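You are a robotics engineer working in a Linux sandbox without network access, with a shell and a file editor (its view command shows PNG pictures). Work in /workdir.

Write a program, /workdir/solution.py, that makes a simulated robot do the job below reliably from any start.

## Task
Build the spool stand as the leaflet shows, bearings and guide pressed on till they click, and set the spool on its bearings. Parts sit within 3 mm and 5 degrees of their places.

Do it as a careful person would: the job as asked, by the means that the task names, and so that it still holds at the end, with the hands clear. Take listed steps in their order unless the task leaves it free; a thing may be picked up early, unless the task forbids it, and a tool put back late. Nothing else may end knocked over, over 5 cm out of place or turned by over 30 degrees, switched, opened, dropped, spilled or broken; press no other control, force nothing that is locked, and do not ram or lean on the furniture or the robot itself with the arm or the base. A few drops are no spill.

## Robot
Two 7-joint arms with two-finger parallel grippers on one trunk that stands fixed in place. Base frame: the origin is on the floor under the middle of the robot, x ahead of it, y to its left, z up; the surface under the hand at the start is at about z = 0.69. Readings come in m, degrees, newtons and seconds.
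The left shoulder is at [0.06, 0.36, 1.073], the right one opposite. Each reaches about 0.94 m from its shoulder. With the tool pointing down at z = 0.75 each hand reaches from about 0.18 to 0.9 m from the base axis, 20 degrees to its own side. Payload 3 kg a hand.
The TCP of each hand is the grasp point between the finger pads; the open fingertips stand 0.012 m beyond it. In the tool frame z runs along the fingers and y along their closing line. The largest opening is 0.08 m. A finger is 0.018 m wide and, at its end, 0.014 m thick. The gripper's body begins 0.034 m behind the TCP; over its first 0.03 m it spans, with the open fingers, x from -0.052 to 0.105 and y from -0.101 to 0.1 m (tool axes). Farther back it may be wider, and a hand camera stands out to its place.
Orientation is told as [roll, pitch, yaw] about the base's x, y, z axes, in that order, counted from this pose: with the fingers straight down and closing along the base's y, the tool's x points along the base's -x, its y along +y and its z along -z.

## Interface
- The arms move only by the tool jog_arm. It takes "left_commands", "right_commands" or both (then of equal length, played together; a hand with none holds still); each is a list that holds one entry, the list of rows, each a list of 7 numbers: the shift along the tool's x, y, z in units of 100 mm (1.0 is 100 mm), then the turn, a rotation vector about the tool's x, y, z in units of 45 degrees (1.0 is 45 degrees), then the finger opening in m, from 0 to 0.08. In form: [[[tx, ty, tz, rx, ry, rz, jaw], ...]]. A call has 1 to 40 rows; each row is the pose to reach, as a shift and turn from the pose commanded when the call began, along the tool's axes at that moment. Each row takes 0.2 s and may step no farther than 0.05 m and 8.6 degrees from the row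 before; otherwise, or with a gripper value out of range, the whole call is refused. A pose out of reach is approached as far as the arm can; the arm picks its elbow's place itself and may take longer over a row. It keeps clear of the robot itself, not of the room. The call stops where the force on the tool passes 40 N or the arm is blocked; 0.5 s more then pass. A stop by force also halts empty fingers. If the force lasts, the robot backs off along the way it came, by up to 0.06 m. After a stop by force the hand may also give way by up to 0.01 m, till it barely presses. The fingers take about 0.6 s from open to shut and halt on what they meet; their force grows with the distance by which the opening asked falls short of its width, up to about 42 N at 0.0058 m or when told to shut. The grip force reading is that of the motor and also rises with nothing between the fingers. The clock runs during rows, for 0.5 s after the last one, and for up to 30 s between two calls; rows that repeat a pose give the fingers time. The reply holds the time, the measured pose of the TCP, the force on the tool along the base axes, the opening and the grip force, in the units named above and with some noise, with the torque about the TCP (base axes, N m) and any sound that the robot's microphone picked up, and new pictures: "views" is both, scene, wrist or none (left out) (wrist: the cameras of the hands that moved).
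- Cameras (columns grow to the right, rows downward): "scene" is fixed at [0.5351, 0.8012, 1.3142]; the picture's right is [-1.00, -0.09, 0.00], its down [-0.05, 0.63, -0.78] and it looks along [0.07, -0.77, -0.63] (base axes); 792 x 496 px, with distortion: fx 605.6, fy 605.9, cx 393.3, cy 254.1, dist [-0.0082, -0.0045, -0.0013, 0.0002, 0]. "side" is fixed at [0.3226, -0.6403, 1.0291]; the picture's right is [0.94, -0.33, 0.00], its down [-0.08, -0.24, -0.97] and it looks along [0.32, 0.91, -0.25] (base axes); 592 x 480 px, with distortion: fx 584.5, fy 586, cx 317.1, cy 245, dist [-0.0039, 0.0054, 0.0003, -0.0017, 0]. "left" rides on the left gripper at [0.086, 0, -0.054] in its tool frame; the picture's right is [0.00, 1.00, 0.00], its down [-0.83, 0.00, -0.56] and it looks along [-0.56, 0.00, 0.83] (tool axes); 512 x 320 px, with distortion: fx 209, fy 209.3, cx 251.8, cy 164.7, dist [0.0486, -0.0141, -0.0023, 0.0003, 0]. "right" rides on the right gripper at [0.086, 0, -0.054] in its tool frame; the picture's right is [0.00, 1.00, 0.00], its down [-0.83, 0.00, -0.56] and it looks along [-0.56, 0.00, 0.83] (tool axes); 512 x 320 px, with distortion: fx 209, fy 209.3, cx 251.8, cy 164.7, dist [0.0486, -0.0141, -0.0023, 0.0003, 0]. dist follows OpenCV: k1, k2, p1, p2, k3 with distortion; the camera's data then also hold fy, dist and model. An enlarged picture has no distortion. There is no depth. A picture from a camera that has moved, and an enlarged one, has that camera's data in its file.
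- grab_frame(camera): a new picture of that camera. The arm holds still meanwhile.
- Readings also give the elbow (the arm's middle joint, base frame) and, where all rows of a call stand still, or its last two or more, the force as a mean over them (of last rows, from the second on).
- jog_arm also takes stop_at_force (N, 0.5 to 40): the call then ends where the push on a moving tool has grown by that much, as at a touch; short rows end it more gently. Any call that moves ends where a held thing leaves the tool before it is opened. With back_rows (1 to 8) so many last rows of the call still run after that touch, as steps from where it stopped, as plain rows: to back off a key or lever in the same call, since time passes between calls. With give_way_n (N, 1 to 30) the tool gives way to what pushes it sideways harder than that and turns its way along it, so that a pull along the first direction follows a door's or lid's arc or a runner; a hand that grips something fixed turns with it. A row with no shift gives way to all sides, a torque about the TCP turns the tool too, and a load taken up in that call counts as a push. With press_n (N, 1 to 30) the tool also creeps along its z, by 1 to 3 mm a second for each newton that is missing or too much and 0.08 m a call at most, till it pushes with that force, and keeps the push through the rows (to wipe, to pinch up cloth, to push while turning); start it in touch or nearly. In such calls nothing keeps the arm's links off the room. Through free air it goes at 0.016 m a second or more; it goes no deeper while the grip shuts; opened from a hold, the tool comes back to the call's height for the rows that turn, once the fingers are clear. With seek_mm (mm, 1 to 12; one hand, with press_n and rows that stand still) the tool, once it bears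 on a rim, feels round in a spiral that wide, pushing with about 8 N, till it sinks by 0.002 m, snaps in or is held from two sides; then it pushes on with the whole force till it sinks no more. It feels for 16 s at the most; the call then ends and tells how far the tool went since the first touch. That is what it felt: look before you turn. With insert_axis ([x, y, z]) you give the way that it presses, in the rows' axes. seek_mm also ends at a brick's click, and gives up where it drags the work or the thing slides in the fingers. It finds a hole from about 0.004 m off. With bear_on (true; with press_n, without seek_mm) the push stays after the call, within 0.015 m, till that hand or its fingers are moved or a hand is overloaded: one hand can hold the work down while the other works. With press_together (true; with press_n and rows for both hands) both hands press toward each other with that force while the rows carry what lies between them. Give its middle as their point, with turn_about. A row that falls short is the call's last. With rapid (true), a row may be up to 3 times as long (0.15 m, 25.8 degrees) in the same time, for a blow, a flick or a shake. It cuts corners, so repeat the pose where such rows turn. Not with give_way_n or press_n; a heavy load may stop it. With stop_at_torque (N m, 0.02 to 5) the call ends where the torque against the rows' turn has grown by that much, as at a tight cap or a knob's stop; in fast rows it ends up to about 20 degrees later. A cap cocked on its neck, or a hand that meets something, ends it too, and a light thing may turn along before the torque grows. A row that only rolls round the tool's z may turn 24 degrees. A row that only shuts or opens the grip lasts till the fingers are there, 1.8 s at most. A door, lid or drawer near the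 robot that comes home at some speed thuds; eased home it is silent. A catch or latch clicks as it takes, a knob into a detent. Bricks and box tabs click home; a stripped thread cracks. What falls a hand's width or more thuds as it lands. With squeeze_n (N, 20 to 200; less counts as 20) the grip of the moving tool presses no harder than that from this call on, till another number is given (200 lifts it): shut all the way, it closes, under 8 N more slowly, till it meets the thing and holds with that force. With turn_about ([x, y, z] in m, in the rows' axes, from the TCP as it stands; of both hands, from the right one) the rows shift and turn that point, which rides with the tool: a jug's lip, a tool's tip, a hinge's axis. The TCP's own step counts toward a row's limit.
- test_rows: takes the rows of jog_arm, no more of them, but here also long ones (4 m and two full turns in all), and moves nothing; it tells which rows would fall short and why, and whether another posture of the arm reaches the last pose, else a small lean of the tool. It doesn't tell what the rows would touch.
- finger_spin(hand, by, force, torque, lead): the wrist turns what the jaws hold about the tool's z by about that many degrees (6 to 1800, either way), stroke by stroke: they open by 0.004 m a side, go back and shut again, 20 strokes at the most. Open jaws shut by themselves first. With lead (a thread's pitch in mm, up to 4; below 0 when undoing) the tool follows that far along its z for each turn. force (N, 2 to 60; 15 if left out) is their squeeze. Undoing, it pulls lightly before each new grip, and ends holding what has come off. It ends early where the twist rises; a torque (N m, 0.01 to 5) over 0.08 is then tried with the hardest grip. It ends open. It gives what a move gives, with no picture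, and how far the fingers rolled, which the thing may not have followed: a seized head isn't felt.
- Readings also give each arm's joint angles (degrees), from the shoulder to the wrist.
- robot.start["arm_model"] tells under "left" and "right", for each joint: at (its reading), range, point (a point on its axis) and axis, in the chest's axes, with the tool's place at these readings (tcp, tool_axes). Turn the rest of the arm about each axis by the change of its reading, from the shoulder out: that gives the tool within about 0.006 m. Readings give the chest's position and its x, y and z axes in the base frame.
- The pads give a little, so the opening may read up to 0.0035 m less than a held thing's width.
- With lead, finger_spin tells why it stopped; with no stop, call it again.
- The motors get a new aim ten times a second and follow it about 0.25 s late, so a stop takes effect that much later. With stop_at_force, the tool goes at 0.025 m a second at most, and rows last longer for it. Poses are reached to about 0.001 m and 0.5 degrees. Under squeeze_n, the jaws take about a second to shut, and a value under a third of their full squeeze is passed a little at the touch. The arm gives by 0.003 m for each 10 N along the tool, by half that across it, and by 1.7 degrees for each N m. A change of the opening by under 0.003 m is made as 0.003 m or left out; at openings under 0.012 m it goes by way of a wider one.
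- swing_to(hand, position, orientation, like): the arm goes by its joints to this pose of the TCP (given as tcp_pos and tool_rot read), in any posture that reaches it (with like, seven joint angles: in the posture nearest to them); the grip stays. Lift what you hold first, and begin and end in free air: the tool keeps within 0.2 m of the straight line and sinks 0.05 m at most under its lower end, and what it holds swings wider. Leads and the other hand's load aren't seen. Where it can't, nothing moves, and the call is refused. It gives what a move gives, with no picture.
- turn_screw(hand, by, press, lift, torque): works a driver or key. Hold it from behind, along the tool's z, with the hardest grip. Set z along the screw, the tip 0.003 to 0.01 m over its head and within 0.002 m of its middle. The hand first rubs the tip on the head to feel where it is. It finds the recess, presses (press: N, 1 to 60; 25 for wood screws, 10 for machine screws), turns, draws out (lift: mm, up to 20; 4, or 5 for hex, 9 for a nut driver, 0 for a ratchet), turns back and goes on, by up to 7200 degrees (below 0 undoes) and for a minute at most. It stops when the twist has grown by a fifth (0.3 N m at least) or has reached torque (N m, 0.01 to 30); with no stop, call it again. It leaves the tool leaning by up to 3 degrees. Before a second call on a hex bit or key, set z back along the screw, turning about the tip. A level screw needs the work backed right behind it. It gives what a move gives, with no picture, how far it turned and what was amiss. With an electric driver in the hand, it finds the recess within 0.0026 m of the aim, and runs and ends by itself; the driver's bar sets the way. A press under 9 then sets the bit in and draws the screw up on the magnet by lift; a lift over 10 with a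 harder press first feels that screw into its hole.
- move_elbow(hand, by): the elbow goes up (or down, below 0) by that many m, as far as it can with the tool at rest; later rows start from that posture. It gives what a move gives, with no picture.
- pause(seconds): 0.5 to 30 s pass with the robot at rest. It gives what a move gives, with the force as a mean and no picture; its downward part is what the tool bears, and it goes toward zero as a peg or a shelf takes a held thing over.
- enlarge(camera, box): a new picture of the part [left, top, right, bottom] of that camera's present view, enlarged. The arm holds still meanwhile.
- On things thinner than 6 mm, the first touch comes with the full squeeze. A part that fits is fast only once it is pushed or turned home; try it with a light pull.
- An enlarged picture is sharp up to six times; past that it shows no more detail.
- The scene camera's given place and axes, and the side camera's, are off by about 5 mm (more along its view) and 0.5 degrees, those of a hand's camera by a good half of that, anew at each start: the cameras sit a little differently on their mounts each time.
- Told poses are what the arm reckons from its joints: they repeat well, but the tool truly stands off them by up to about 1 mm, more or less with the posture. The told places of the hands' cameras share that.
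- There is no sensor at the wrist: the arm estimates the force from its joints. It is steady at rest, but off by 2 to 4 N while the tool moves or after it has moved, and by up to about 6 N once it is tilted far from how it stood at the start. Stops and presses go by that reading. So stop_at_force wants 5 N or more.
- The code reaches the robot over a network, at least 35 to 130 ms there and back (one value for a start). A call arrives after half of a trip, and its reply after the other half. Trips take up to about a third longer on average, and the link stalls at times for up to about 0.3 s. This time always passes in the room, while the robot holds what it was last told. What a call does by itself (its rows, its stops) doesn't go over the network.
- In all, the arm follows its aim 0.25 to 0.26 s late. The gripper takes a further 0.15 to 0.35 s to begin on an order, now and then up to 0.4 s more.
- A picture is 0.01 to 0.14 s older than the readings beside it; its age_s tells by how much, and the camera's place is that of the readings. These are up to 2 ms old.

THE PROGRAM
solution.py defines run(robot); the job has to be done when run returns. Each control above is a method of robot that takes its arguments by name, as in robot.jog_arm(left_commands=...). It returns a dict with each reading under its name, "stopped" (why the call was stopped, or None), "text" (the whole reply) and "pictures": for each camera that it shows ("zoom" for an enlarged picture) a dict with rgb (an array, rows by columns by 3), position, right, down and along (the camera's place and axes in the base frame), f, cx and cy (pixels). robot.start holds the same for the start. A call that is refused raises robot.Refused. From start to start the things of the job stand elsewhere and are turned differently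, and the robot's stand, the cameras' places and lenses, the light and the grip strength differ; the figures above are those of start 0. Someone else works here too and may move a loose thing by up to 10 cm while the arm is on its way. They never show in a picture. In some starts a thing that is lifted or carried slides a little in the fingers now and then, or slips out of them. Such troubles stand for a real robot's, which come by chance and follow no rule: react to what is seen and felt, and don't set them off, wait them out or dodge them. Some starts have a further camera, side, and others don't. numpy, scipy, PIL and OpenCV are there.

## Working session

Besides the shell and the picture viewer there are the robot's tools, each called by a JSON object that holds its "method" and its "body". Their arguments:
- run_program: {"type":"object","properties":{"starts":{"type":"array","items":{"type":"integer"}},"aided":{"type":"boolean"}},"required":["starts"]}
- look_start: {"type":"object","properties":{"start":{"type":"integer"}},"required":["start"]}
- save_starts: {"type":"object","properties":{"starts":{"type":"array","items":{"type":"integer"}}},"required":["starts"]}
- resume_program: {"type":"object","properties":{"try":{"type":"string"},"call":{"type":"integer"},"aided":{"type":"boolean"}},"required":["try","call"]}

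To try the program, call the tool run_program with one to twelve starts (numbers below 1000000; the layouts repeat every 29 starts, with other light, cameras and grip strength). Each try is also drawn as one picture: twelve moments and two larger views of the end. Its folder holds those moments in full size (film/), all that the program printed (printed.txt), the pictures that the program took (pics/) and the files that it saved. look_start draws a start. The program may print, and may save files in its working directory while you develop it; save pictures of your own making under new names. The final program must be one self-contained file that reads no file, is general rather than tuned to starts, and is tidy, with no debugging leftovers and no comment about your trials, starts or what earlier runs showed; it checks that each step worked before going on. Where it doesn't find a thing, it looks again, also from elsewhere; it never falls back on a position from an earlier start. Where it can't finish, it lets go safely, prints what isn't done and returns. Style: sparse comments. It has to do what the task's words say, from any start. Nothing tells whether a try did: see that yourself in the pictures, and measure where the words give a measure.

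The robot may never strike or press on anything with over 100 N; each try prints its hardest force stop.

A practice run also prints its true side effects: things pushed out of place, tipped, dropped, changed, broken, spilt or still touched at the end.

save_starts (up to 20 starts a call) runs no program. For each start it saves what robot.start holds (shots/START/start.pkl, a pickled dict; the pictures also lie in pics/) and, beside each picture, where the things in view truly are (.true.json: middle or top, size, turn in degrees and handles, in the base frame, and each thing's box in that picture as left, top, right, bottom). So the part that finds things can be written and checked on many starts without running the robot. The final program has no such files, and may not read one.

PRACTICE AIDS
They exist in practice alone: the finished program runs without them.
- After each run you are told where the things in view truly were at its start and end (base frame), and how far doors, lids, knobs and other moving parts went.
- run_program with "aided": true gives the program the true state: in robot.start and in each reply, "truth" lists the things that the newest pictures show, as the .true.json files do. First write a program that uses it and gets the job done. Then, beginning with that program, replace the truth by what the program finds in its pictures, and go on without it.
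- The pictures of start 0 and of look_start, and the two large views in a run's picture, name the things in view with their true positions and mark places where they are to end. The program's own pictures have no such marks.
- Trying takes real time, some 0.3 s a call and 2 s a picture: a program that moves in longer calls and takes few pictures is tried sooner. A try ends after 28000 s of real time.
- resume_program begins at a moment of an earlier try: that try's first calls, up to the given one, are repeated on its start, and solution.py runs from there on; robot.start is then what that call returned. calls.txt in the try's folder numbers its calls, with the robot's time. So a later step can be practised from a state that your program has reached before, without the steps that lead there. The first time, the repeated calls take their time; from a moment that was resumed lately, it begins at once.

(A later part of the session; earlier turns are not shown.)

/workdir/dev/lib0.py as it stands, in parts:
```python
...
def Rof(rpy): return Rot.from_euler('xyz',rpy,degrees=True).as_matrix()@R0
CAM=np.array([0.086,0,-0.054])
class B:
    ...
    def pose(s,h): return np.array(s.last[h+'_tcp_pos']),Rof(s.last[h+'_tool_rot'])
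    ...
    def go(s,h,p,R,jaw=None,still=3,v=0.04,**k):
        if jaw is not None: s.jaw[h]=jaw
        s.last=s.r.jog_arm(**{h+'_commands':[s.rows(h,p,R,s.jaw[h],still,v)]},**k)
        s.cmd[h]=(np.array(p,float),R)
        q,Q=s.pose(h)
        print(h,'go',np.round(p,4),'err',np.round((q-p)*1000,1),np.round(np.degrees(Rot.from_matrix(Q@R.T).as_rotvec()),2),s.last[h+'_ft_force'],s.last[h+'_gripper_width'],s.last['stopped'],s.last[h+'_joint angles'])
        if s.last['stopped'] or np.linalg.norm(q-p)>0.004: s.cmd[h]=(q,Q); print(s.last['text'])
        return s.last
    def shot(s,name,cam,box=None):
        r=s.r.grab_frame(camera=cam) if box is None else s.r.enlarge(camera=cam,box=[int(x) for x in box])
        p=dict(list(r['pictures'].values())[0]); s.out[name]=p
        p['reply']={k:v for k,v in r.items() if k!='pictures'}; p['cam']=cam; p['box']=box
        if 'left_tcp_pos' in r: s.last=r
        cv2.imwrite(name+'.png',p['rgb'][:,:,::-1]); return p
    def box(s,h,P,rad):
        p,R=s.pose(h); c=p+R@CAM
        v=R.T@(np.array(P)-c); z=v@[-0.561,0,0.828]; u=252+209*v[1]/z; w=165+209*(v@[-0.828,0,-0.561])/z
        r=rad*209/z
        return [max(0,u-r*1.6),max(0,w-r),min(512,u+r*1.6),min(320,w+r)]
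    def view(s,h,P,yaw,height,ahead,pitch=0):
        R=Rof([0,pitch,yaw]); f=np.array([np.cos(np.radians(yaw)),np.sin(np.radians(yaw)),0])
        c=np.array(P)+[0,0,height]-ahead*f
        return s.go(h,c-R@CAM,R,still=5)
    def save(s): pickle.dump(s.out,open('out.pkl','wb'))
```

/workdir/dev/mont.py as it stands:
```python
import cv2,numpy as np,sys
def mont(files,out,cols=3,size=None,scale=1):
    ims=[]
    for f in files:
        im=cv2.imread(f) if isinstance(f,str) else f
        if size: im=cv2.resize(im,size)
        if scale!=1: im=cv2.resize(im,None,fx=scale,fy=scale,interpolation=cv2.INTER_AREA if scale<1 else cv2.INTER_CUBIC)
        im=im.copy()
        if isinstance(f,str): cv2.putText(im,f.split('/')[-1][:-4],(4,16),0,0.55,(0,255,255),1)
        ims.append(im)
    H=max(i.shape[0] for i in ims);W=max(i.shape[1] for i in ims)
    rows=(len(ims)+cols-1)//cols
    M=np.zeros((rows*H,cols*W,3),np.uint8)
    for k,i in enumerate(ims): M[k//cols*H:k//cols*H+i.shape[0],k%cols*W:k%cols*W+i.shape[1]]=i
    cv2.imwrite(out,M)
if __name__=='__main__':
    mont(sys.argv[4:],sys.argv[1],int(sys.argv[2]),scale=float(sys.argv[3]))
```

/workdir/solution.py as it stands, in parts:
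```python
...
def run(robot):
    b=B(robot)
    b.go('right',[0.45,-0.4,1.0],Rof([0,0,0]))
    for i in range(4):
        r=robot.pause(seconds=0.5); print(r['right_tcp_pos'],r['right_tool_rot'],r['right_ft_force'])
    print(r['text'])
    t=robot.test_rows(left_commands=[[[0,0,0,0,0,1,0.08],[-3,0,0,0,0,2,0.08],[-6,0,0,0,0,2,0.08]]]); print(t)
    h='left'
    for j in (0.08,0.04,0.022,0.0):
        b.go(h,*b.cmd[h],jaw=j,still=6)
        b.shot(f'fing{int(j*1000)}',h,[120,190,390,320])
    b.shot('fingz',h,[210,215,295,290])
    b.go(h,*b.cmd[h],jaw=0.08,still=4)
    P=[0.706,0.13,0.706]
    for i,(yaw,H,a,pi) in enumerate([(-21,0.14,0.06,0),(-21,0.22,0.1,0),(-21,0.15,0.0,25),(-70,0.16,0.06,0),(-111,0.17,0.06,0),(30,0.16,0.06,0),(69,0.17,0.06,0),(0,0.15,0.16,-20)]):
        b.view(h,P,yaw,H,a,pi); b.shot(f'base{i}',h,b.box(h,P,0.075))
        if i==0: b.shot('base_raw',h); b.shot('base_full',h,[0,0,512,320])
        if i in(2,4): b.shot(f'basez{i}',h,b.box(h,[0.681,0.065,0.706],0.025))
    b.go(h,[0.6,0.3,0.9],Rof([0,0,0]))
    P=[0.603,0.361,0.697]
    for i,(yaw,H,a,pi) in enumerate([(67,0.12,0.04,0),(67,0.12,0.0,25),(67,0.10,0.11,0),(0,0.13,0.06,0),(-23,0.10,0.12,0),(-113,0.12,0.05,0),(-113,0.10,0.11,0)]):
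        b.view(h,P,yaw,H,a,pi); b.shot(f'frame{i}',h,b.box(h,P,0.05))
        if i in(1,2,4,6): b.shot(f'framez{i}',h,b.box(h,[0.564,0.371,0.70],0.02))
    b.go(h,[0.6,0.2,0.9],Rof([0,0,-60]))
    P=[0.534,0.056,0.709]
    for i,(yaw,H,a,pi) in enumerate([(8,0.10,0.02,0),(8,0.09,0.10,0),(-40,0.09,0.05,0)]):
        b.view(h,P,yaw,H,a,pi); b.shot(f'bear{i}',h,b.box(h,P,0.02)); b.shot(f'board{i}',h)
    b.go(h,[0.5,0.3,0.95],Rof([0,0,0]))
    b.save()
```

View /workdir/pics/a.png

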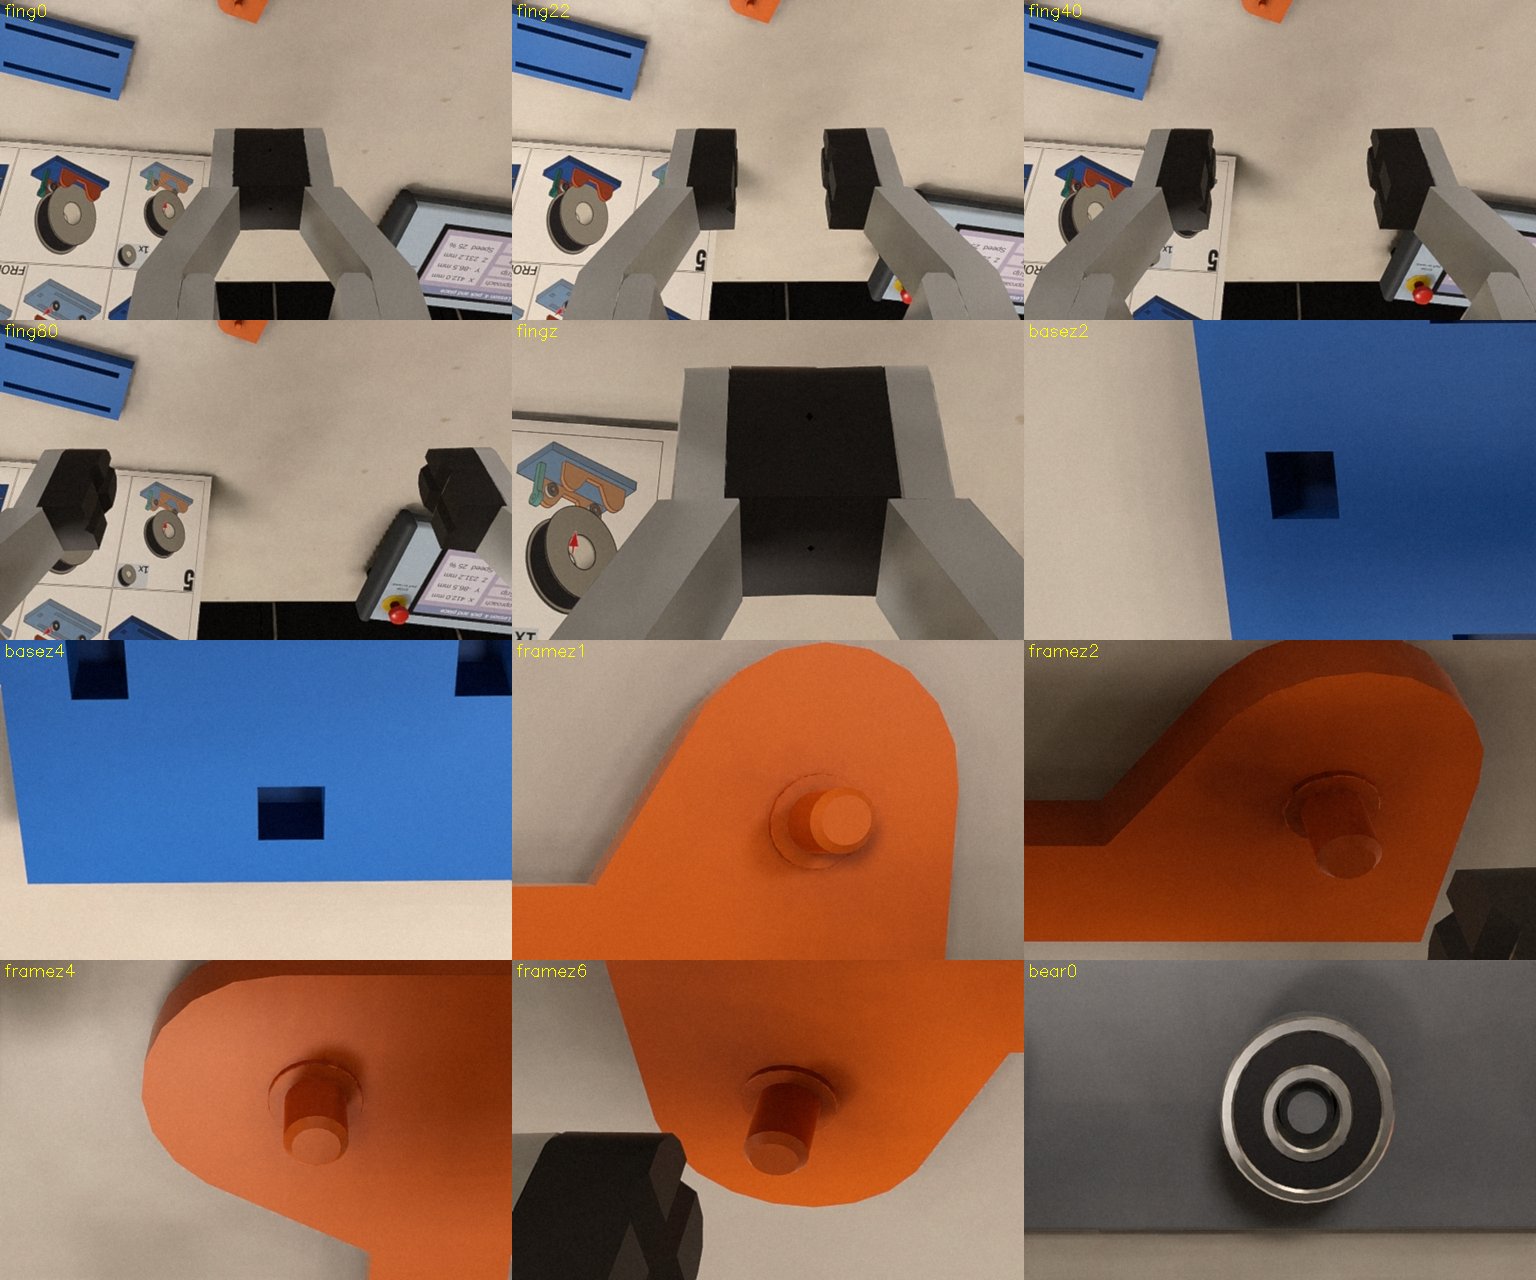

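View /workdir/pics/b.png

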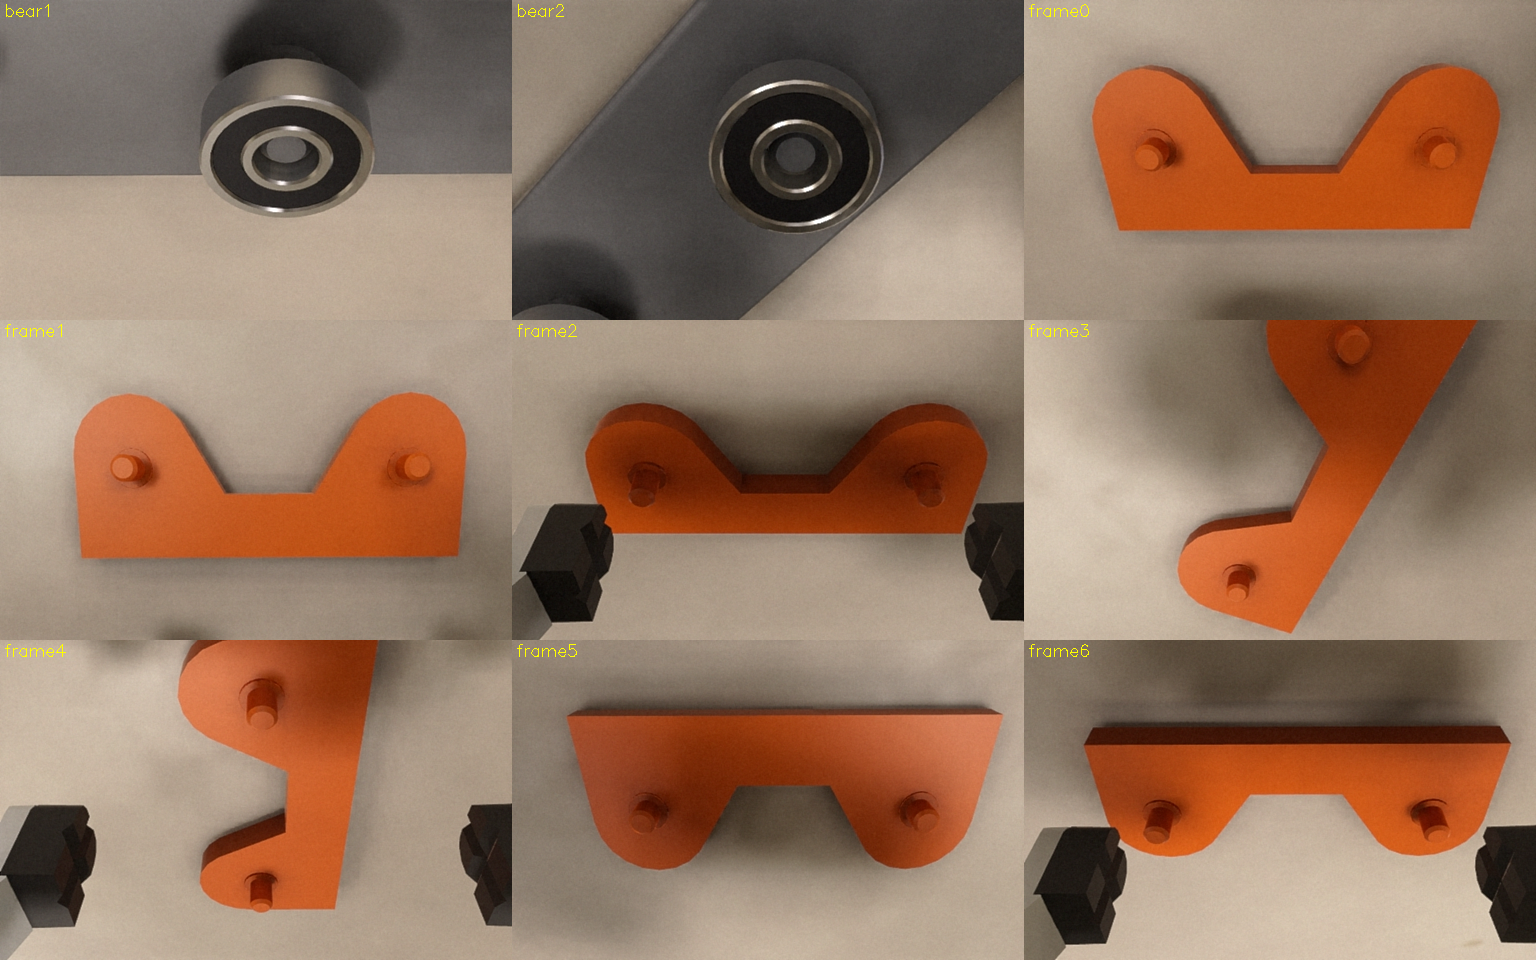

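```bash
cd /workdir; cat > dev/geo1.py <<'E'
import pickle,numpy as np,cv2,sys
from scipy.spatial.transform import Rotation as Rot
from scipy.optimize import least_squares
from scipy.ndimage import map_coordinates,gaussian_filter
sys.path.insert(0,'dev')
from lib0 import Rof
O=pickle.load(open('runs/004_start0/out.pkl','rb'))
def cam(p,m=np.zeros(6)):
    R=np.stack([p['right'],p['down'],p['along']],1); U,_,V=np.linalg.svd(R); R=U@V
    return p['position']+R@m[:3],R@Rot.from_rotvec(m[3:]).as_matrix()
def proj(p,P,m=np.zeros(6)):
    c,R=cam(p,m); q=(P-c)@R
    return q[...,:2]/q[...,2:]*p['f']+[p['cx'],p['cy']]
def place(P,x): return P@Rot.from_rotvec([0,0,x[3]]).as_matrix().T+x[:3]
def ortho(p,x,ext,res=0.0002,m=np.zeros(6)):
    X,Y=np.meshgrid(np.arange(ext[0],ext[1],res),np.arange(ext[3],ext[2],-res))
    uv=proj(p,place(np.stack([X,Y,0*X],-1),x),m).astype(np.float32)
    return cv2.remap(p['rgb'][:,:,::-1],uv[...,0],uv[...,1],cv2.INTER_CUBIC)
if __name__=='__main__':
    for n in ['base0','frame3','fing0']:
        p=O[n]; r=p['reply']; R=Rof(r['left_tool_rot']) if 'left_tool_rot' in r else None
        print(list(r))
        if R is not None:
            c,Rc=cam(p); print(R.T@(c-r['left_tcp_pos']),R.T@Rc)
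    a=ortho(O['base2'],np.array([0.706,0.13,0.706,np.radians(-111)]),[-0.1,0.1,-0.05,0.05])
    b=ortho(O['frame1'],np.array([0.603,0.361,0.697,np.radians(157)]),[-0.1,0.1,-0.04,0.04])
    cv2.imwrite('pics/a.png',np.vstack([a,b]))
E
python3 dev/geo1.py
```

```text
['stopped', 'text', '1.56 times; it has an f, cx and cy of its own', 'truth']
['stopped', 'text', '2.19 times; it has an f, cx and cy of its own', 'truth']
['stopped', 'text', '1.93 times; it has an f, cx and cy of its own', 'truth']
```

View /workdir/pics/a.png

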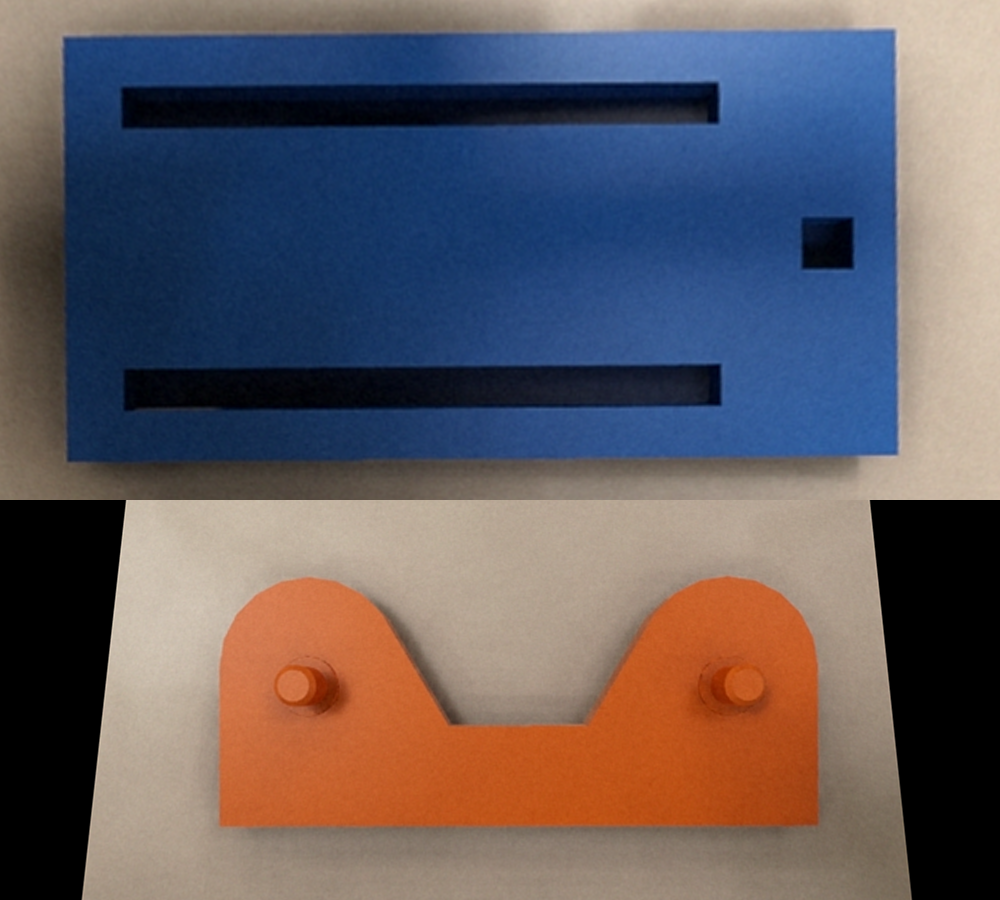

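```bash
cd /workdir; cat > dev/geo2.py <<'E'
from geo1 import *
np.set_printoptions(precision=2,suppress=True,linewidth=170)
for s in range(0,8):
    d=pickle.load(open(f'shots/{s}/start.pkl','rb'))
    for h in('left','right'):
        c,Rc=cam(d['pictures'][h]); R=Rof(d[h+'_tool_rot'])
        am=d['arm_model'][h]
        print(s,h,R.T@(c-d[h+'_tcp_pos'])*1000,(R.T@Rc)[:,2].round(4).tolist(),(np.array(am['tcp'])+d['chest position']-d[h+'_tcp_pos'])*1000,d['pictures'][h]['f'],d['pictures'][h]['rgb'].shape)
import re
L=[l for l in open('runs/004_start0/printed.txt') if l.startswith('left go')]
def parse(l):
    a=re.findall(r'\[([^\]]*)\]',l); return np.array(a[0].split(),float)+np.array(a[1].split(),float)/1000
for i,(yaw,pi) in enumerate([(-21,0),(-21,0),(-21,25),(-70,0),(-111,0),(30,0),(69,0),(0,-20)]):
    c,Rc=cam(O[f'base{i}']); R=Rof([0,pi,yaw]); print(yaw,R.T@(c-parse(L[5+i]))*1000)
E
cd /workdir; PYTHONPATH=dev python3 dev/geo2.py
```

```text
Traceback (most recent call last):
  File "/workdir/dev/geo2.py", line 1, in <module>
    from geo1 import *
  File "/workdir/dev/geo1.py", line 1, in <module>
    import pickle,numpy as np,cv2,sys
ModuleNotFoundError: No module named 'cv2'
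```

```bash
cd /workdir; echo $PYTHONPATH; python3 dev/geo2.py
```

```text
0 left [ 86.     0.05 -53.6 ] [-0.561, -0.0, 0.8278] [-0.1  0.2 -0.2] 209.0 (320, 512, 3)
0 right [ 86.3  -0.8 -54.7] [-0.561, 0.0001, 0.8278] [-0.2  0.  -0.2] 209.0 (320, 512, 3)
1 left [ 85.9   0.5 -53.4] [-0.5607, -0.0001, 0.828] [-0.1 -0.1  0. ] 209.0 (320, 512, 3)
1 right [ 85.    0.3 -54.8] [-0.5617, 0.0012, 0.8273] [0.1 0.  0. ] 209.0 (320, 512, 3)
2 left [ 86.4  -0.7 -53.5] [-0.5613, -0.0016, 0.8276] [-0.1  0.1 -0.2] 209.0 (320, 512, 3)
2 right [ 87.3   -0.69 -55.1 ] [-0.5616, -0.0008, 0.8274] [-0.2  0.   0.2] 209.0 (320, 512, 3)
3 left [ 85.6  -0.3 -53.4] [-0.562, -0.0011, 0.8272] [ 0.   0.  -0.1] 209.0 (320, 512, 3)
3 right [ 86.5  -0.9 -54.2] [-0.5626, -0.0009, 0.8267] [ 0.   0.2 -0.2] 209.0 (320, 512, 3)
4 left [ 85.69  -0.35 -53.55] [-0.5636, 0.0002, 0.8261] [0.1 0.  0. ] 209.0 (320, 512, 3)
4 right [ 85.6  -1.  -54.9] [-0.5626, -0.0005, 0.8268] [0.3 0.  0.1] 209.0 (320, 512, 3)
5 left [ 86.7   0.6 -53.6] [-0.5622, -0.0004, 0.827] [-0.2  0.2 -0.1] 209.0 (320, 512, 3)
5 right [ 85.7    1.   -54.75] [-0.5627, 0.0001, 0.8266] [ 0.1  0.2 -0.1] 209.0 (320, 512, 3)
6 left [ 85.9  -0.4 -53.6] [-0.562, 0.0003, 0.8272] [0.3 0.2 0.1] 209.0 (320, 512, 3)
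6 right [ 87.5  -1.1 -54.7] [-0.5621, -0.0005, 0.8271] [0.1 0.  0. ] 209.0 (320, 512, 3)
7 left [ 86.3   -0.35 -53.5 ] [-0.5616, -0.002, 0.8274] [-0.1  0.2 -0.1] 209.0 (320, 512, 3)
7 right [ 86.8   -0.1  -54.65] [-0.5617, -0.0018, 0.8274] [ 0.3  0.2 -0.1] 209.0 (320, 512, 3)
-21 [ 85.37   0.01 -54.1 ]
-21 [ 85.69  -0.01 -53.8 ]
-21 [ 89.85  -0.08 -46.26]
-70 [ 85.91   0.2  -53.9 ]
-111 [ 86.13   0.57 -53.6 ]
30 [ 85.72  -0.28 -53.5 ]
69 [ 86.48  -0.74 -53.3 ]
0 [ 85.95  -0.4  -53.31]
```

```bash
cd /workdir; sed -n 33,36p runs/004_start0/printed.txt | cut -c1-300; grep -n -i "short\|reach" runs/004_start0/printed.txt | cut -c1-200; cat > dev/geo3.py <<'E'
from geo1 import *
np.set_printoptions(precision=2,suppress=True,linewidth=170)
def seg(a,b,n,nrm):
    t=np.linspace(0.1,0.9,n)[:,None]; a=np.array(a,float);b=np.array(b,float)
    return [(a+(b-a)*x,(b-a)/np.linalg.norm(b-a),nrm) for x in t]
def poly(V,z,n=6):
    out=[]
    for i in range(len(V)):
        a,b=V[i],V[(i+1)%len(V)]; d=np.subtract(b,a); d=d/np.linalg.norm(d)
        out+=seg([*a,z],[*b,z],n if np.isscalar(n) else n[i],[d[1],-d[0],0])
    return out
def rect(x0,x1,y0,y1): return [(x0,y0),(x1,y0),(x1,y1),(x0,y1)]
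def basemodel(d):
    L,W,H,s0,s1,yi,yo,k,ks=d/1000
    top=poly(rect(-L/2,L/2,-W/2,W/2),0,[20,12,20,12]); bot=poly(rect(-L/2,L/2,-W/2,W/2),-H,[20,12,20,12])
    holes=poly(rect(s0,s1,yi,yo),0,[16,3,16,3])+poly(rect(s0,s1,-yo,-yi),0,[16,3,16,3])+poly(rect(k-ks/2,k+ks/2,-ks/2,ks/2),0,3)
    E=top+bot+holes
    return [np.array([e[i] for e in E]) for i in range(3)]+[np.array([0]*len(top)+[1]*len(bot)+[2]*len(holes))]
def framemodel(d):
    L,Hh,T,wa,wx,r=d/1000
    arc=[(L/2-r+r*np.cos(a),Hh-r+r*np.sin(a)) for a in np.radians(np.arange(0,151,15))]
    V=[(-L/2,0),(L/2,0)]+arc+[(wx,wa),(-wx,wa)]+[(-x,y) for x,y in arc[::-1]]
    V=np.array(V)-[0,0.025]
    n=[20,8]+[2]*10+[8,8,8]+[2]*10+[8]
    top=poly(V,0,n);bot=poly(V,-T,n);E=top+bot
    return [np.array([e[i] for e in E]) for i in range(3)]+[np.array([0]*len(top)+[1]*len(bot))]
def find(p,M,x,m,rng,chan):
    P,T,N,K=M; Pw=place(P,x); c,R=cam(p,m); Nw=place(N,np.array([0,0,0,x[3]]))
    facing=((c-Pw)*Nw).sum(1)/np.linalg.norm(c-Pw,axis=1)
    vis=(K==2)|((K==0)&(facing<-0.02))|((K==1)&(facing>0.02))
    uv=proj(p,Pw,m); t=proj(p,place(P+T*1e-4,x),m)-uv; t/=np.linalg.norm(t,axis=1)[:,None]; n=np.stack([-t[:,1],t[:,0]],1)
    s=np.arange(-rng,rng+0.01,0.25); im=p['rgb'].astype(float)
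    prof=0
    for o in(-2,-1,0,1,2):
        q=uv[:,None]+s[None,:,None]*n[:,None]+o*t[:,None]
        prof=prof+np.stack([map_coordinates(im[...,k],[q[...,1],q[...,0]],order=1) for k in range(3)],-1)/5
    g=np.linalg.norm(gaussian_filter(prof,(0,3,0),order=(0,1,0)),axis=-1)*4
    i=g[:,1:-1].argmax(1)+1; r=np.arange(len(i)); a,b,cc=g[r,i-1],g[r,i],g[r,i+1]
    off=s[i]+0.25*0.5*(a-cc)/(a-2*b+cc-1e-9).clip(None,-1e-6)
    H,W=im.shape[:2]
    ok=vis&(b>5)&(b>=a)&(b>=cc)&(uv[:,0]>6)&(uv[:,0]<W-6)&(uv[:,1]>6)&(uv[:,1]<H-6)
    return ok,uv+off[:,None]*n,n
views=[(n,0) for n in O if n.startswith('base') and n!='base_raw']+[(n,1) for n in O if n.startswith('frame')]
for sig in(0.00001,0.0005):
  x=np.r_[np.zeros(6),0.706,0.13,0.706,np.radians(-111),0.603,0.361,0.697,np.radians(157),168,86,16,-72.3,48.3,24.4,32.6,70,10.3,120,50,7,20,13.5,18,np.zeros(6*len(views))] if sig<1e-4 else x
  def parts(x): return [basemodel(x[14:23]),framemodel(x[23:29])],[x[6:10],x[10:14]]
  for rng in((16,12,8,4,3) if sig<1e-4 else (3,2)):
    Ms,X=parts(x)
    F=[find(O[n],Ms[k],X[k],x[:6]+x[29+6*i:35+6*i],rng,0) for i,(n,k) in enumerate(views)]
    def res(x,split=False):
        Ms,X=parts(x); out=[]
        for i,((n,k),(ok,q,nn)) in enumerate(zip(views,F)):
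            out.append(((proj(O[n],place(Ms[k][0][ok],X[k]),x[:6]+x[29+6*i:35+6*i])-q[ok])*nn[ok]).sum(1))
        if split: return out
        pv=x[29:].reshape(-1,6)/np.r_[[sig]*3,[sig]*3]*0.3
        return np.concatenate(out+[pv.ravel(),x[:3]/0.003*.3,x[3:6]/0.005*.3,(x[14:29]-x00)*(0.0 if rng<5 else 30),(x[[14,15,23]]-[168,86,120])*10])
    if rng==16: x00=x[14:29].copy()
    x=least_squares(res,x,loss='soft_l1',f_scale=0.5,x_scale='jac',max_nfev=12).x
  print('mount',x[:3]*1000,np.degrees(x[3:6]));print('base',x[6:9]*1000,np.degrees(x[9]),x[14:23]);print('frame',x[10:13]*1000,np.degrees(x[13]),x[23:29])
  for i,((n,k),r) in enumerate(zip(views,res(x,True))): print(n,len(r),np.median(abs(r)).round(2),x[29+6*i:32+6*i]*1000,np.degrees(x[32+6*i:35+6*i]))
pickle.dump((x,views),open('dev/ba.pkl','wb'))
E
time python3 dev/geo3.py
```

```text
left go [0.7303 0.1207 0.792 ] err [-0.2  0.   0. ] [ 0.04  0.09 -0.1 ] [-2.2, 0.2, 0.0] 0.08 None [13.2, 50.3, 8.0, 85.1, -8.7, 45.3, 3.3]
left go [0.6929 0.135  0.872 ] err [0.1 0.3 0. ] [ 0.04  0.09 -0.1 ] [0.5, -1.3, 0.5] 0.08 None [11.4, 35.5, 9.2, 98.4, -7.4, 46.9, 2.9]
left go [0.7575 0.1102 0.7707] err [-13.3   5.4  19.8] [-1.76 -4.57 -0.  ] [0.2, -1.8, 0.0] 0.08 None [17.2, 75.5, 7.1, 35.2, -7.1, 89.7, 0.6]
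time: 27.0
27:{'stopped': None, 'text': 'left hand would fall short: row 3 (row 3: the arm is stretched; short by 0.244 m and 0.0 degrees; no clear posture reaches the last pose from here)', 'left hand would fal
45:left hand out of reach, approached as far as the arm can: row 4 (row 4: the arm is stretched; short by 0.024 m and 5.0 degrees)
mount [-3.72 -0.44 -0.71] [ 0.09 -0.29  0.43]
base [706.18 129.02 705.09] -111.04861947362016 [167.75  85.88  14.06 -72.24  48.17  24.31  32.64  69.86  10.43]
frame [603.07 360.34 697.07] 156.65358788346674 [120.08  49.83   8.22  19.79  13.98  17.96]
base0 152 0.1 [ 0.01 -0.03  0.  ] [0. 0. 0.]
base_full 152 0.13 [ 0.01  0.   -0.01] [-0.  0.  0.]
base1 152 0.1 [0.18 0.   0.  ] [-0.  0.  0.]
base2 152 0.15 [-0.17  0.23  0.01] [-0. -0.  0.]
basez2 20 0.23 [-0.14  0.19 -0.01] [-0. -0. -0.]
base3 119 0.08 [-0.    0.01  0.01] [-0. -0.  0.]
base4 127 0.1 [-0.   -0.04  0.  ] [ 0.  0. -0.]
basez4 32 0.22 [-0.04 -0.47  0.  ] [ 0. -0.  0.]
base5 138 0.13 [ 0.01 -0.09 -0.02] [0. 0. 0.]
base6 124 0.08 [-0.01  0.01  0.  ] [-0. -0. -0.]
base7 152 0.16 [-0.02  0.02 -0.01] [-0. -0. -0.]
frame0 98 0.22 [-0.02  0.06 -0.01] [-0. -0. -0.]
frame1 98 0.18 [ 0.28 -0.02  0.01] [0. 0. 0.]
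framez1 34 0.27 [ 0.17 -0.02 -0.01] [0. 0. 0.]
frame2 99 0.23 [-0.03  0.06 -0.16] [-0. -0. -0.]
framez2 40 0.36 [-0.02  0.01 -0.01] [-0. -0.  0.]
frame3 77 0.15 [ 0.05  0.01 -0.  ] [-0.  0.  0.]
frame4 81 0.17 [ 0.01  0.   -0.  ] [-0.  0. -0.]
framez4 25 0.28 [ 0.   -0.02  0.  ] [0. 0. 0.]
frame5 100 0.22 [-0.12  0.22  0.08] [-0. -0. -0.]
frame6 100 0.21 [ 0.01 -0.02  0.07] [ 0.  0. -0.]
framez6 33 0.28 [ 0.08 -0.24  0.02] [0. 0. 0.]
mount [-4.09  0.   -1.23] [ 0.09 -0.12  0.23]
base [706.32 129.07 705.57] -110.80471861856641 [168.    86.    14.21 -72.35  48.26  24.35  32.7   70.01  10.44]
frame [603.23 360.55 697.89] 156.89909127457224 [120.    49.86   8.16  19.85  13.99  17.93]
base0 152 0.09 [ 0.12 -0.11  0.  ] [-0.01  0.01  0.01]
base_full 152 0.1 [ 0.21  0.04 -0.2 ] [-0.    0.    0.01]
base1 152 0.06 [ 0.15  0.02 -0.17] [0.01 0.01 0.  ]
base2 152 0.07 [-0.33  0.08 -0.06] [-0.    0.01  0.  ]
basez2 20 0.1 [-0.47  0.07  0.49] [ 0.   -0.   -0.01]
base3 119 0.08 [ 0.04 -0.    0.01] [0.01 0.02 0.03]
base4 129 0.06 [ 0.12 -0.36 -0.17] [ 0.02  0.01 -0.  ]
basez4 32 0.07 [-0.   -0.6   0.22] [0.   0.   0.03]
base5 138 0.06 [-0.04 -0.12 -0.24] [-0.01  0.01  0.01]
base6 124 0.07 [-0.12  0.02 -0.11] [-0.01  0.01 -0.03]
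base7 152 0.08 [-0.11  0.15 -0.4 ] [-0.01  0.   -0.01]
frame0 98 0.11 [ 0.    0.37 -0.16] [ 0.    0.01 -0.02]
frame1 98 0.14 [ 0.35 -0.1  -0.06] [ 0.01 -0.02 -0.01]
framez1 33 0.17 [ 0.44 -0.35  0.41] [ 0.01 -0.    0.02]
frame2 99 0.12 [-0.25  0.24 -0.36] [-0.02 -0.03 -0.03]
framez2 40 0.13 [-0.26  0.26 -0.14] [-0.01 -0.04 -0.03]
frame3 77 0.08 [ 0.31  0.17 -0.27] [-0.    0.01 -0.01]
frame4 81 0.1 [ 0.09  0.17 -0.12] [ 0.02 -0.01  0.01]
framez4 25 0.31 [-0.13  0.14  1.08] [-0.01 -0.03  0.03]
frame5 100 0.18 [-0.03  0.03  0.08] [-0.02  0.01  0.  ]
frame6 99 0.07 [-0.04 -0.06  0.24] [ 0.01 -0.   -0.  ]
framez6 33 0.17 [-0.13 -0.16  0.36] [ 0.01 -0.   -0.  ]
real	0m43.472s
user	0m50.070s
sys	0m0.148s
```

```bash
cd /workdir; cat dev/lib0.py > solution.py; cat >> solution.py <<'E'
def run(robot):
    b=B(robot)
    b.go('right',[0.45,-0.3,1.0],Rof([0,0,0]))
    b.go('left',[0.45,0.14,0.98],Rof([0,0,0]),jaw=0.03)
    # right camera looks horizontally along +y at the left hand
    R=Rof([0,-56,90]); c=np.array([0.44,-0.16,1.05])
    b.go('right',c-R@CAM,R,still=5)
    for k,yaw in enumerate((0,-90,-180)):
        b.go('left',[0.45,0.14,0.98],Rof([0,0,yaw+0.01]),still=4)
        b.shot(f'hand{k}','right',[90,60,410,260]); b.shot(f'handz{k}','right',[170,80,330,180])
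    b.go('left',[0.45,0.2,0.98],Rof([0,0,-90]))
    b.go('right',[0.45,-0.3,1.0],Rof([0,0,0]))
    h='left'
    P=np.array([0.706,0.129,0.706]); ex=np.array([np.cos(np.radians(-111)),np.sin(np.radians(-111)),0]); ey=np.cross([0,0,1],ex)
    E=P+0.048*ex-0.0285*ey
    b.go(h,[0.6,0.2,0.9],Rof([0,0,-111]),jaw=0.08)
    b.view(h,E,-111,0.09,0.06); b.shot('slotend',h,b.box(h,E,0.014))
    E=P+0.07*ex
    b.view(h,E,-111,0.09,0.03); b.shot('socket',h,b.box(h,E,0.012))
    b.shot('basefeet','side',[350,280,420,340])
    R=Rof([0,0,-21])
    b.go(h,P+[0,0,0.06],R,jaw=0.08)
    b.go(h,P+[0,0,0.018],R)
    b.go(h,P+[0,0,0.005],R,stop_at_force=6,v=0.002,still=0)
    b.cmd[h]=b.pose(h); p=b.cmd[h][0]
    b.go(h,p,R,press_n=8,still=4); b.cmd[h]=b.pose(h); p=b.cmd[h][0]
    print(b.last['text'])
    b.go(h,p+[-0.03,0.0,0],R,press_n=8,v=0.005);b.cmd[h]=b.pose(h); p=b.cmd[h][0]
    b.shot('drag1','scene',[200,150,450,380]); print([t for t in b.out['drag1']['reply']['truth'] if 'base' in t['name']])
    b.go(h,p+[0,0.07,0],Rof([0,0,15]),press_n=8,v=0.005);b.cmd[h]=b.pose(h); p=b.cmd[h][0]
    b.shot('drag2','scene',[200,150,450,380]); print([t for t in b.out['drag2']['reply']['truth'] if 'base' in t['name']])
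    b.go(h,p+[0,0,0.15],b.cmd[h][1])
    b.save()
E
```

```text
(no output)
```

{"method": "run_program", "body": {"starts": [0], "aided": true}}

```text
start 0: the program ran to its end; ended at 50 s after 29 calls; force stops 1, the hardest at 40 N; side effects: none; picture: runs/005_start0/film.png
truly, at the start (base frame, m): stand base middle [0.706, 0.13, 0.698], turned -111.0 degrees; side frame middle [0.541, 0.195, 0.699], turned -16.0 degrees; side frame middle [0.603, 0.361, 0.699], turned 157.0 degrees; sample spool middle [0.668, -0.139, 0.766], turned -11.0 degrees; ball bearing middle [0.527, 0.108, 0.705], turned -82.0 degrees; ball bearing middle [0.534, 0.056, 0.705], turned -82.0 degrees; ball bearing middle [0.541, 0.003, 0.705], turned -82.0 degrees; ball bearing middle [0.548, -0.049, 0.705], turned -82.0 degrees; filament guide middle [0.555, -0.102, 0.733], turned -82.0 degrees; spool cradle middle [0.668, -0.139, 0.698], turned -11.0 degrees; peg board middle [0.541, 0.003, 0.699], turned -82.0 degrees
truly, at the end (base frame, m): stand base middle [0.697, 0.138, 0.698], turned -110.0 degrees; side frame middle [0.541, 0.195, 0.699], turned -16.0 degrees; side frame middle [0.603, 0.361, 0.699], turned 157.0 degrees; sample spool middle [0.668, -0.139, 0.766], turned -11.0 degrees; ball bearing middle [0.527, 0.108, 0.705], turned -82.0 degrees; ball bearing middle [0.534, 0.056, 0.705], turned -82.0 degrees; ball bearing middle [0.541, 0.003, 0.705], turned -82.0 degrees; ball bearing middle [0.548, -0.049, 0.705], turned -82.0 degrees; filament guide middle [0.555, -0.102, 0.733], turned -82.0 degrees; peg board middle [0.541, 0.003, 0.699], turned -82.0 degrees; leaflet middle [0.969, 0.079, 0.823], turned -97.0 degrees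; spool cradle middle [0.668, -0.139, 0.698], turned -11.0 degrees
, 0.11]
left_gripper_width: 0.0795
left_gripper_force: 0.0
left_joint angles: [29.0, 55.7, -10.6, 88.7, 14.8, 37.0, -9.9]
left_elbow: [0.336, 0.2239, 1.1842]
right_tcp_pos: [0.4497, -0.3, 1.0002]
right_tool_rot: [0.0, 0.0, -0.2]
right_ft_force: [0.6, 0.3, 0.8]
right_mean force: [0.73, 0.02, 0.91]
right_moment: [-0.08, 0.28, -0.09]
right_gripper_width: 0.08
right_gripper_force: 0.2
right_joint angles: [10.0, -21.2, -1.2, 152.3, -0.5, 49.0, 9.3]
right_elbow: [0.024, -0.368, 1.3969]
left joints allow a turn about the tool's z of: [230.0, -150.0]
chest position: [-0.0003, -0.0, 1.0728]
chest axes: [[1.0, 0.0, 0.0002], [0.0, 1.0, 0.0], [-0.0002, 0.0, 1.0]]
left go [0.6766 0.1291 0.7181] err [ 3.1 -0.2  0. ] [-0.31 -0.53  0.4 ] [3.9, -0.4, 8.9] 0.0795 None [30.3, 52.1, -10.2, 96.4, 15.3, 32.4, -9.6]
[{'name': 'stand base', 'centre': [0.697, 0.13, 0.698], 'size': [0.168, 0.086, 0.016], 'yaw': -112.0, 'tilt': 0, 'foot_top_z': [0.69, 0.706]}]
left go [0.6797 0.1989 0.7181] err [ -2.9 -40.   -0.1] [ -0.09  -0.11 -20.1 ] [-0.9, -0.5, 1.0] 0.0795 stopped in row 8 (left hand): the force on the tool passed its limit at 40 N (the readings are from after the stop); the commanded pose is now the measured one [30.8, 51.0, -12.9, 99.1, 19.2, 31.9, 1.0]
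time: 48.1
left_tcp_pos: [0.6768, 0.1589, 0.718]
left_tool_rot: [-0.1, -0.1, -5.1]
left_ft_force: [-0.9, -0.5, 1.0]
left_moment: [0.07, -0.09, -0.11]
left_gripper_width: 0.0795
left_gripper_force: 0.0
left_joint angles: [30.8, 51.0, -12.9, 99.1, 19.2, 31.9, 1.0]
left_elbow: [0.324, 0.224, 1.209]
right_tcp_pos: [0.4499, -0.2999, 1.0002]
right_tool_rot: [0.0, 0.0, -0.2]
right_ft_force: [0.1, -0.4, 0.9]
right_moment: [0.04, 0.23, -0.04]
right_gripper_width: 0.08
right_gripper_force: 0.0
right_joint angles: [10.0, -21.2, -1.2, 152.3, -0.5, 49.0, 9.3]
right_elbow: [0.024, -0.368, 1.3969]
left joints allow a turn about the tool's z of: [250.0, -140.0]
chest position: [-0.0001, -0.0, 1.0728]
chest axes: [[1.0, 0.0, 0.0], [0.0, 1.0, 0.0], [0.0, 0.0, 1.0]]
stops so far: 1, the hardest at 40 N
stopped in row 8 (left hand): the force on the tool passed its limit at 40 N (the readings are from after the stop); the commanded pose is now the measured one
[{'name': 'stand base', 'centre': [0.697, 0.138, 0.698], 'size': [0.168, 0.086, 0.016], 'yaw': -110.0, 'tilt': 0, 'foot_top_z': [0.69, 0.706]}]
left go [0.6768 0.1589 0.868 ] err [-0.1 -0.9 -0.3] [ 0.2  -0.02 -0.1 ] [-0.2, -1.0, -0.5] 0.0795 None [34.1, 33.3, -17.3, 104.4, 13.5, 44.1, 4.6]
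```

```bash
cd /workdir/runs/005_start0; grep " go " printed.txt | cut -c1-260; python3 ../../dev/mont.py ../../pics/a.png 3 1 hand?.png handz?.png slotend.png socket.png; python3 ../../dev/mont.py ../../pics/b.png 3 0.7 basefeet.png drag?.png; cd /workdir; python3 -c "
import pickle
O=pickle.load(open('runs/005_start0/out.pkl','rb'))
for n in ['hand0','handz0']: print({k:v for k,v in O[n].items() if k not in('rgb','reply')})"
```

```text
right go [ 0.45 -0.3   1.  ] err [-0.1  0.  -0.1] [0. 0. 0.] [-0.5, 0.0, 1.3] 0.08 None [10.9, -21.1, -2.2, 152.2, -1.1, 48.9, 9.6]
left go [0.45 0.14 0.98] err [0.1 0.3 0.2] [-0.1  0.1  0.1] [1.1, -0.5, 0.0] 0.0299 None [10.6, -10.1, 18.9, 144.2, 4.7, 45.5, 26.0]
right go [ 0.44   -0.0671  1.0911] err [-0.1 -0.1  0.2] [ 0.2 -0.   0. ] [0.3, -3.5, -1.1] 0.08 None [81.1, -32.8, -50.4, 149.2, 48.3, 30.8, -99.0]
left go [0.45 0.14 0.98] err [0.1 0.5 0.2] [-0.1   0.1   0.09] [-1.5, 0.3, 0.3] 0.0299 None [10.6, -10.1, 18.9, 144.2, 4.7, 45.5, 26.0]
left go [0.45 0.14 0.98] err [-0.2  0.1  0.4] [ 0.1   0.2  -0.01] [-0.4, -0.1, -0.3] 0.0299 None [18.7, -9.7, 10.7, 144.1, 2.6, 45.7, -62.5]
left go [0.45 0.14 0.98] err [0.  0.6 0.4] [ 0.1  -0.2   0.29] [-1.1, -0.4, -0.2] 0.0299 None [26.4, -9.7, 3.0, 144.4, 0.5, 45.2, -150.7]
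left go [0.45 0.2  0.98] err [-0.1  0.2 -0.1] [-0.2  0.  -0.2] [0.6, 0.5, 0.1] 0.0299 None [14.7, -14.2, 7.6, 149.0, 2.9, 45.1, -70.1]
right go [ 0.45 -0.3   1.  ] err [0.1 0.2 0.1] [ 0.   0.  -0.2] [1.1, -0.6, 0.7] 0.08 None [10.0, -21.1, -1.2, 152.2, -0.5, 48.9, 9.3]
left go [0.6 0.2 0.9] err [ 0.1  0.  -0.2] [-0.19  0.07  0.1 ] [-0.4, -1.3, -0.6] 0.0795 None [11.3, 16.6, 5.2, 124.4, -2.0, 39.1, -93.1]
left go [0.6529 0.0701 0.742 ] err [0.1 0.2 0.3] [-0.28  0.11  0.1 ] [-0.5, -0.4, -0.4] 0.0795 None [21.0, 48.2, 5.2, 98.2, -6.5, 33.8, -80.9]
left go [0.6608 0.0114 0.742 ] err [-0.   0.2  0.1] [-0.28  0.11  0.1 ] [-1.1, 1.3, 0.4] 0.0795 None [25.1, 53.2, 5.7, 88.3, -6.9, 38.8, -77.0]
left go [0.706 0.129 0.766] err [0.4 0.  0.4] [-0.19  0.07 -0.  ] [-0.5, 1.2, 0.1] 0.0795 None [30.2, 49.7, -11.9, 91.8, 14.4, 40.1, -9.7]
left go [0.706 0.129 0.724] err [-0.4 -0.1 -0.2] [-0.15  0.17  0.  ] [-1.3, -0.2, 0.1] 0.0795 None [29.2, 54.9, -10.7, 89.3, 14.8, 37.3, -9.9]
left go [0.706 0.129 0.711] err [0.  0.6 7. ] [-0.06  0.13  0.  ] [0.1, 1.1, 0.1] 0.0795 stopped in row 6 (left hand): the force on the tool changed by as much as was asked; the commanded pose now lies on the row's line, as far along as the tool got [29.1, 55.
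left go [0.706  0.1296 0.718 ] err [ 0.6 -0.5  0.1] [-0.09  0.04 -0.  ] [-1.9, 1.4, 7.8] 0.0795 None [29.0, 55.7, -10.6, 88.7, 14.8, 37.0, -9.9]
left go [0.6766 0.1291 0.7181] err [ 3.1 -0.2  0. ] [-0.31 -0.53  0.4 ] [3.9, -0.4, 8.9] 0.0795 None [30.3, 52.1, -10.2, 96.4, 15.3, 32.4, -9.6]
left go [0.6797 0.1989 0.7181] err [ -2.9 -40.   -0.1] [ -0.09  -0.11 -20.1 ] [-0.9, -0.5, 1.0] 0.0795 stopped in row 8 (left hand): the force on the tool passed its limit at 40 N (the readings are from after the stop); the commanded pose is now the measured o
left go [0.6768 0.1589 0.868 ] err [-0.1 -0.9 -0.3] [ 0.2  -0.02 -0.1 ] [-0.2, -1.0, -0.5] 0.0795 None [34.1, 33.3, -17.3, 104.4, 13.5, 44.1, 4.6]
{'position': array([ 0.4402, -0.1614,  1.0501]), 'right': array([-1.e+00, -5.e-04,  1.e-03]), 'down': array([ 0.001 , -0.0075,  1.    ]), 'along': array([-4.0e-04,  1.0e+00,  7.5e-03]), 'f': 338.3, 'cx': 258.8, 'cy': 166.8, 'age_s': 0.116, 'cam': 'right', 'box': [90, 60, 410, 260]}
{'position': array([ 0.4402, -0.1614,  1.0501]), 'right': array([-1.e+00, -5.e-04,  1.e-03]), 'down': array([ 0.001 , -0.0075,  1.    ]), 'along': array([-4.0e-04,  1.0e+00,  7.5e-03]), 'f': 673.4, 'cx': 261.6, 'cy': 270.1, 'age_s': 0.129, 'cam': 'right', 'box': [170, 80, 330, 180]}
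```

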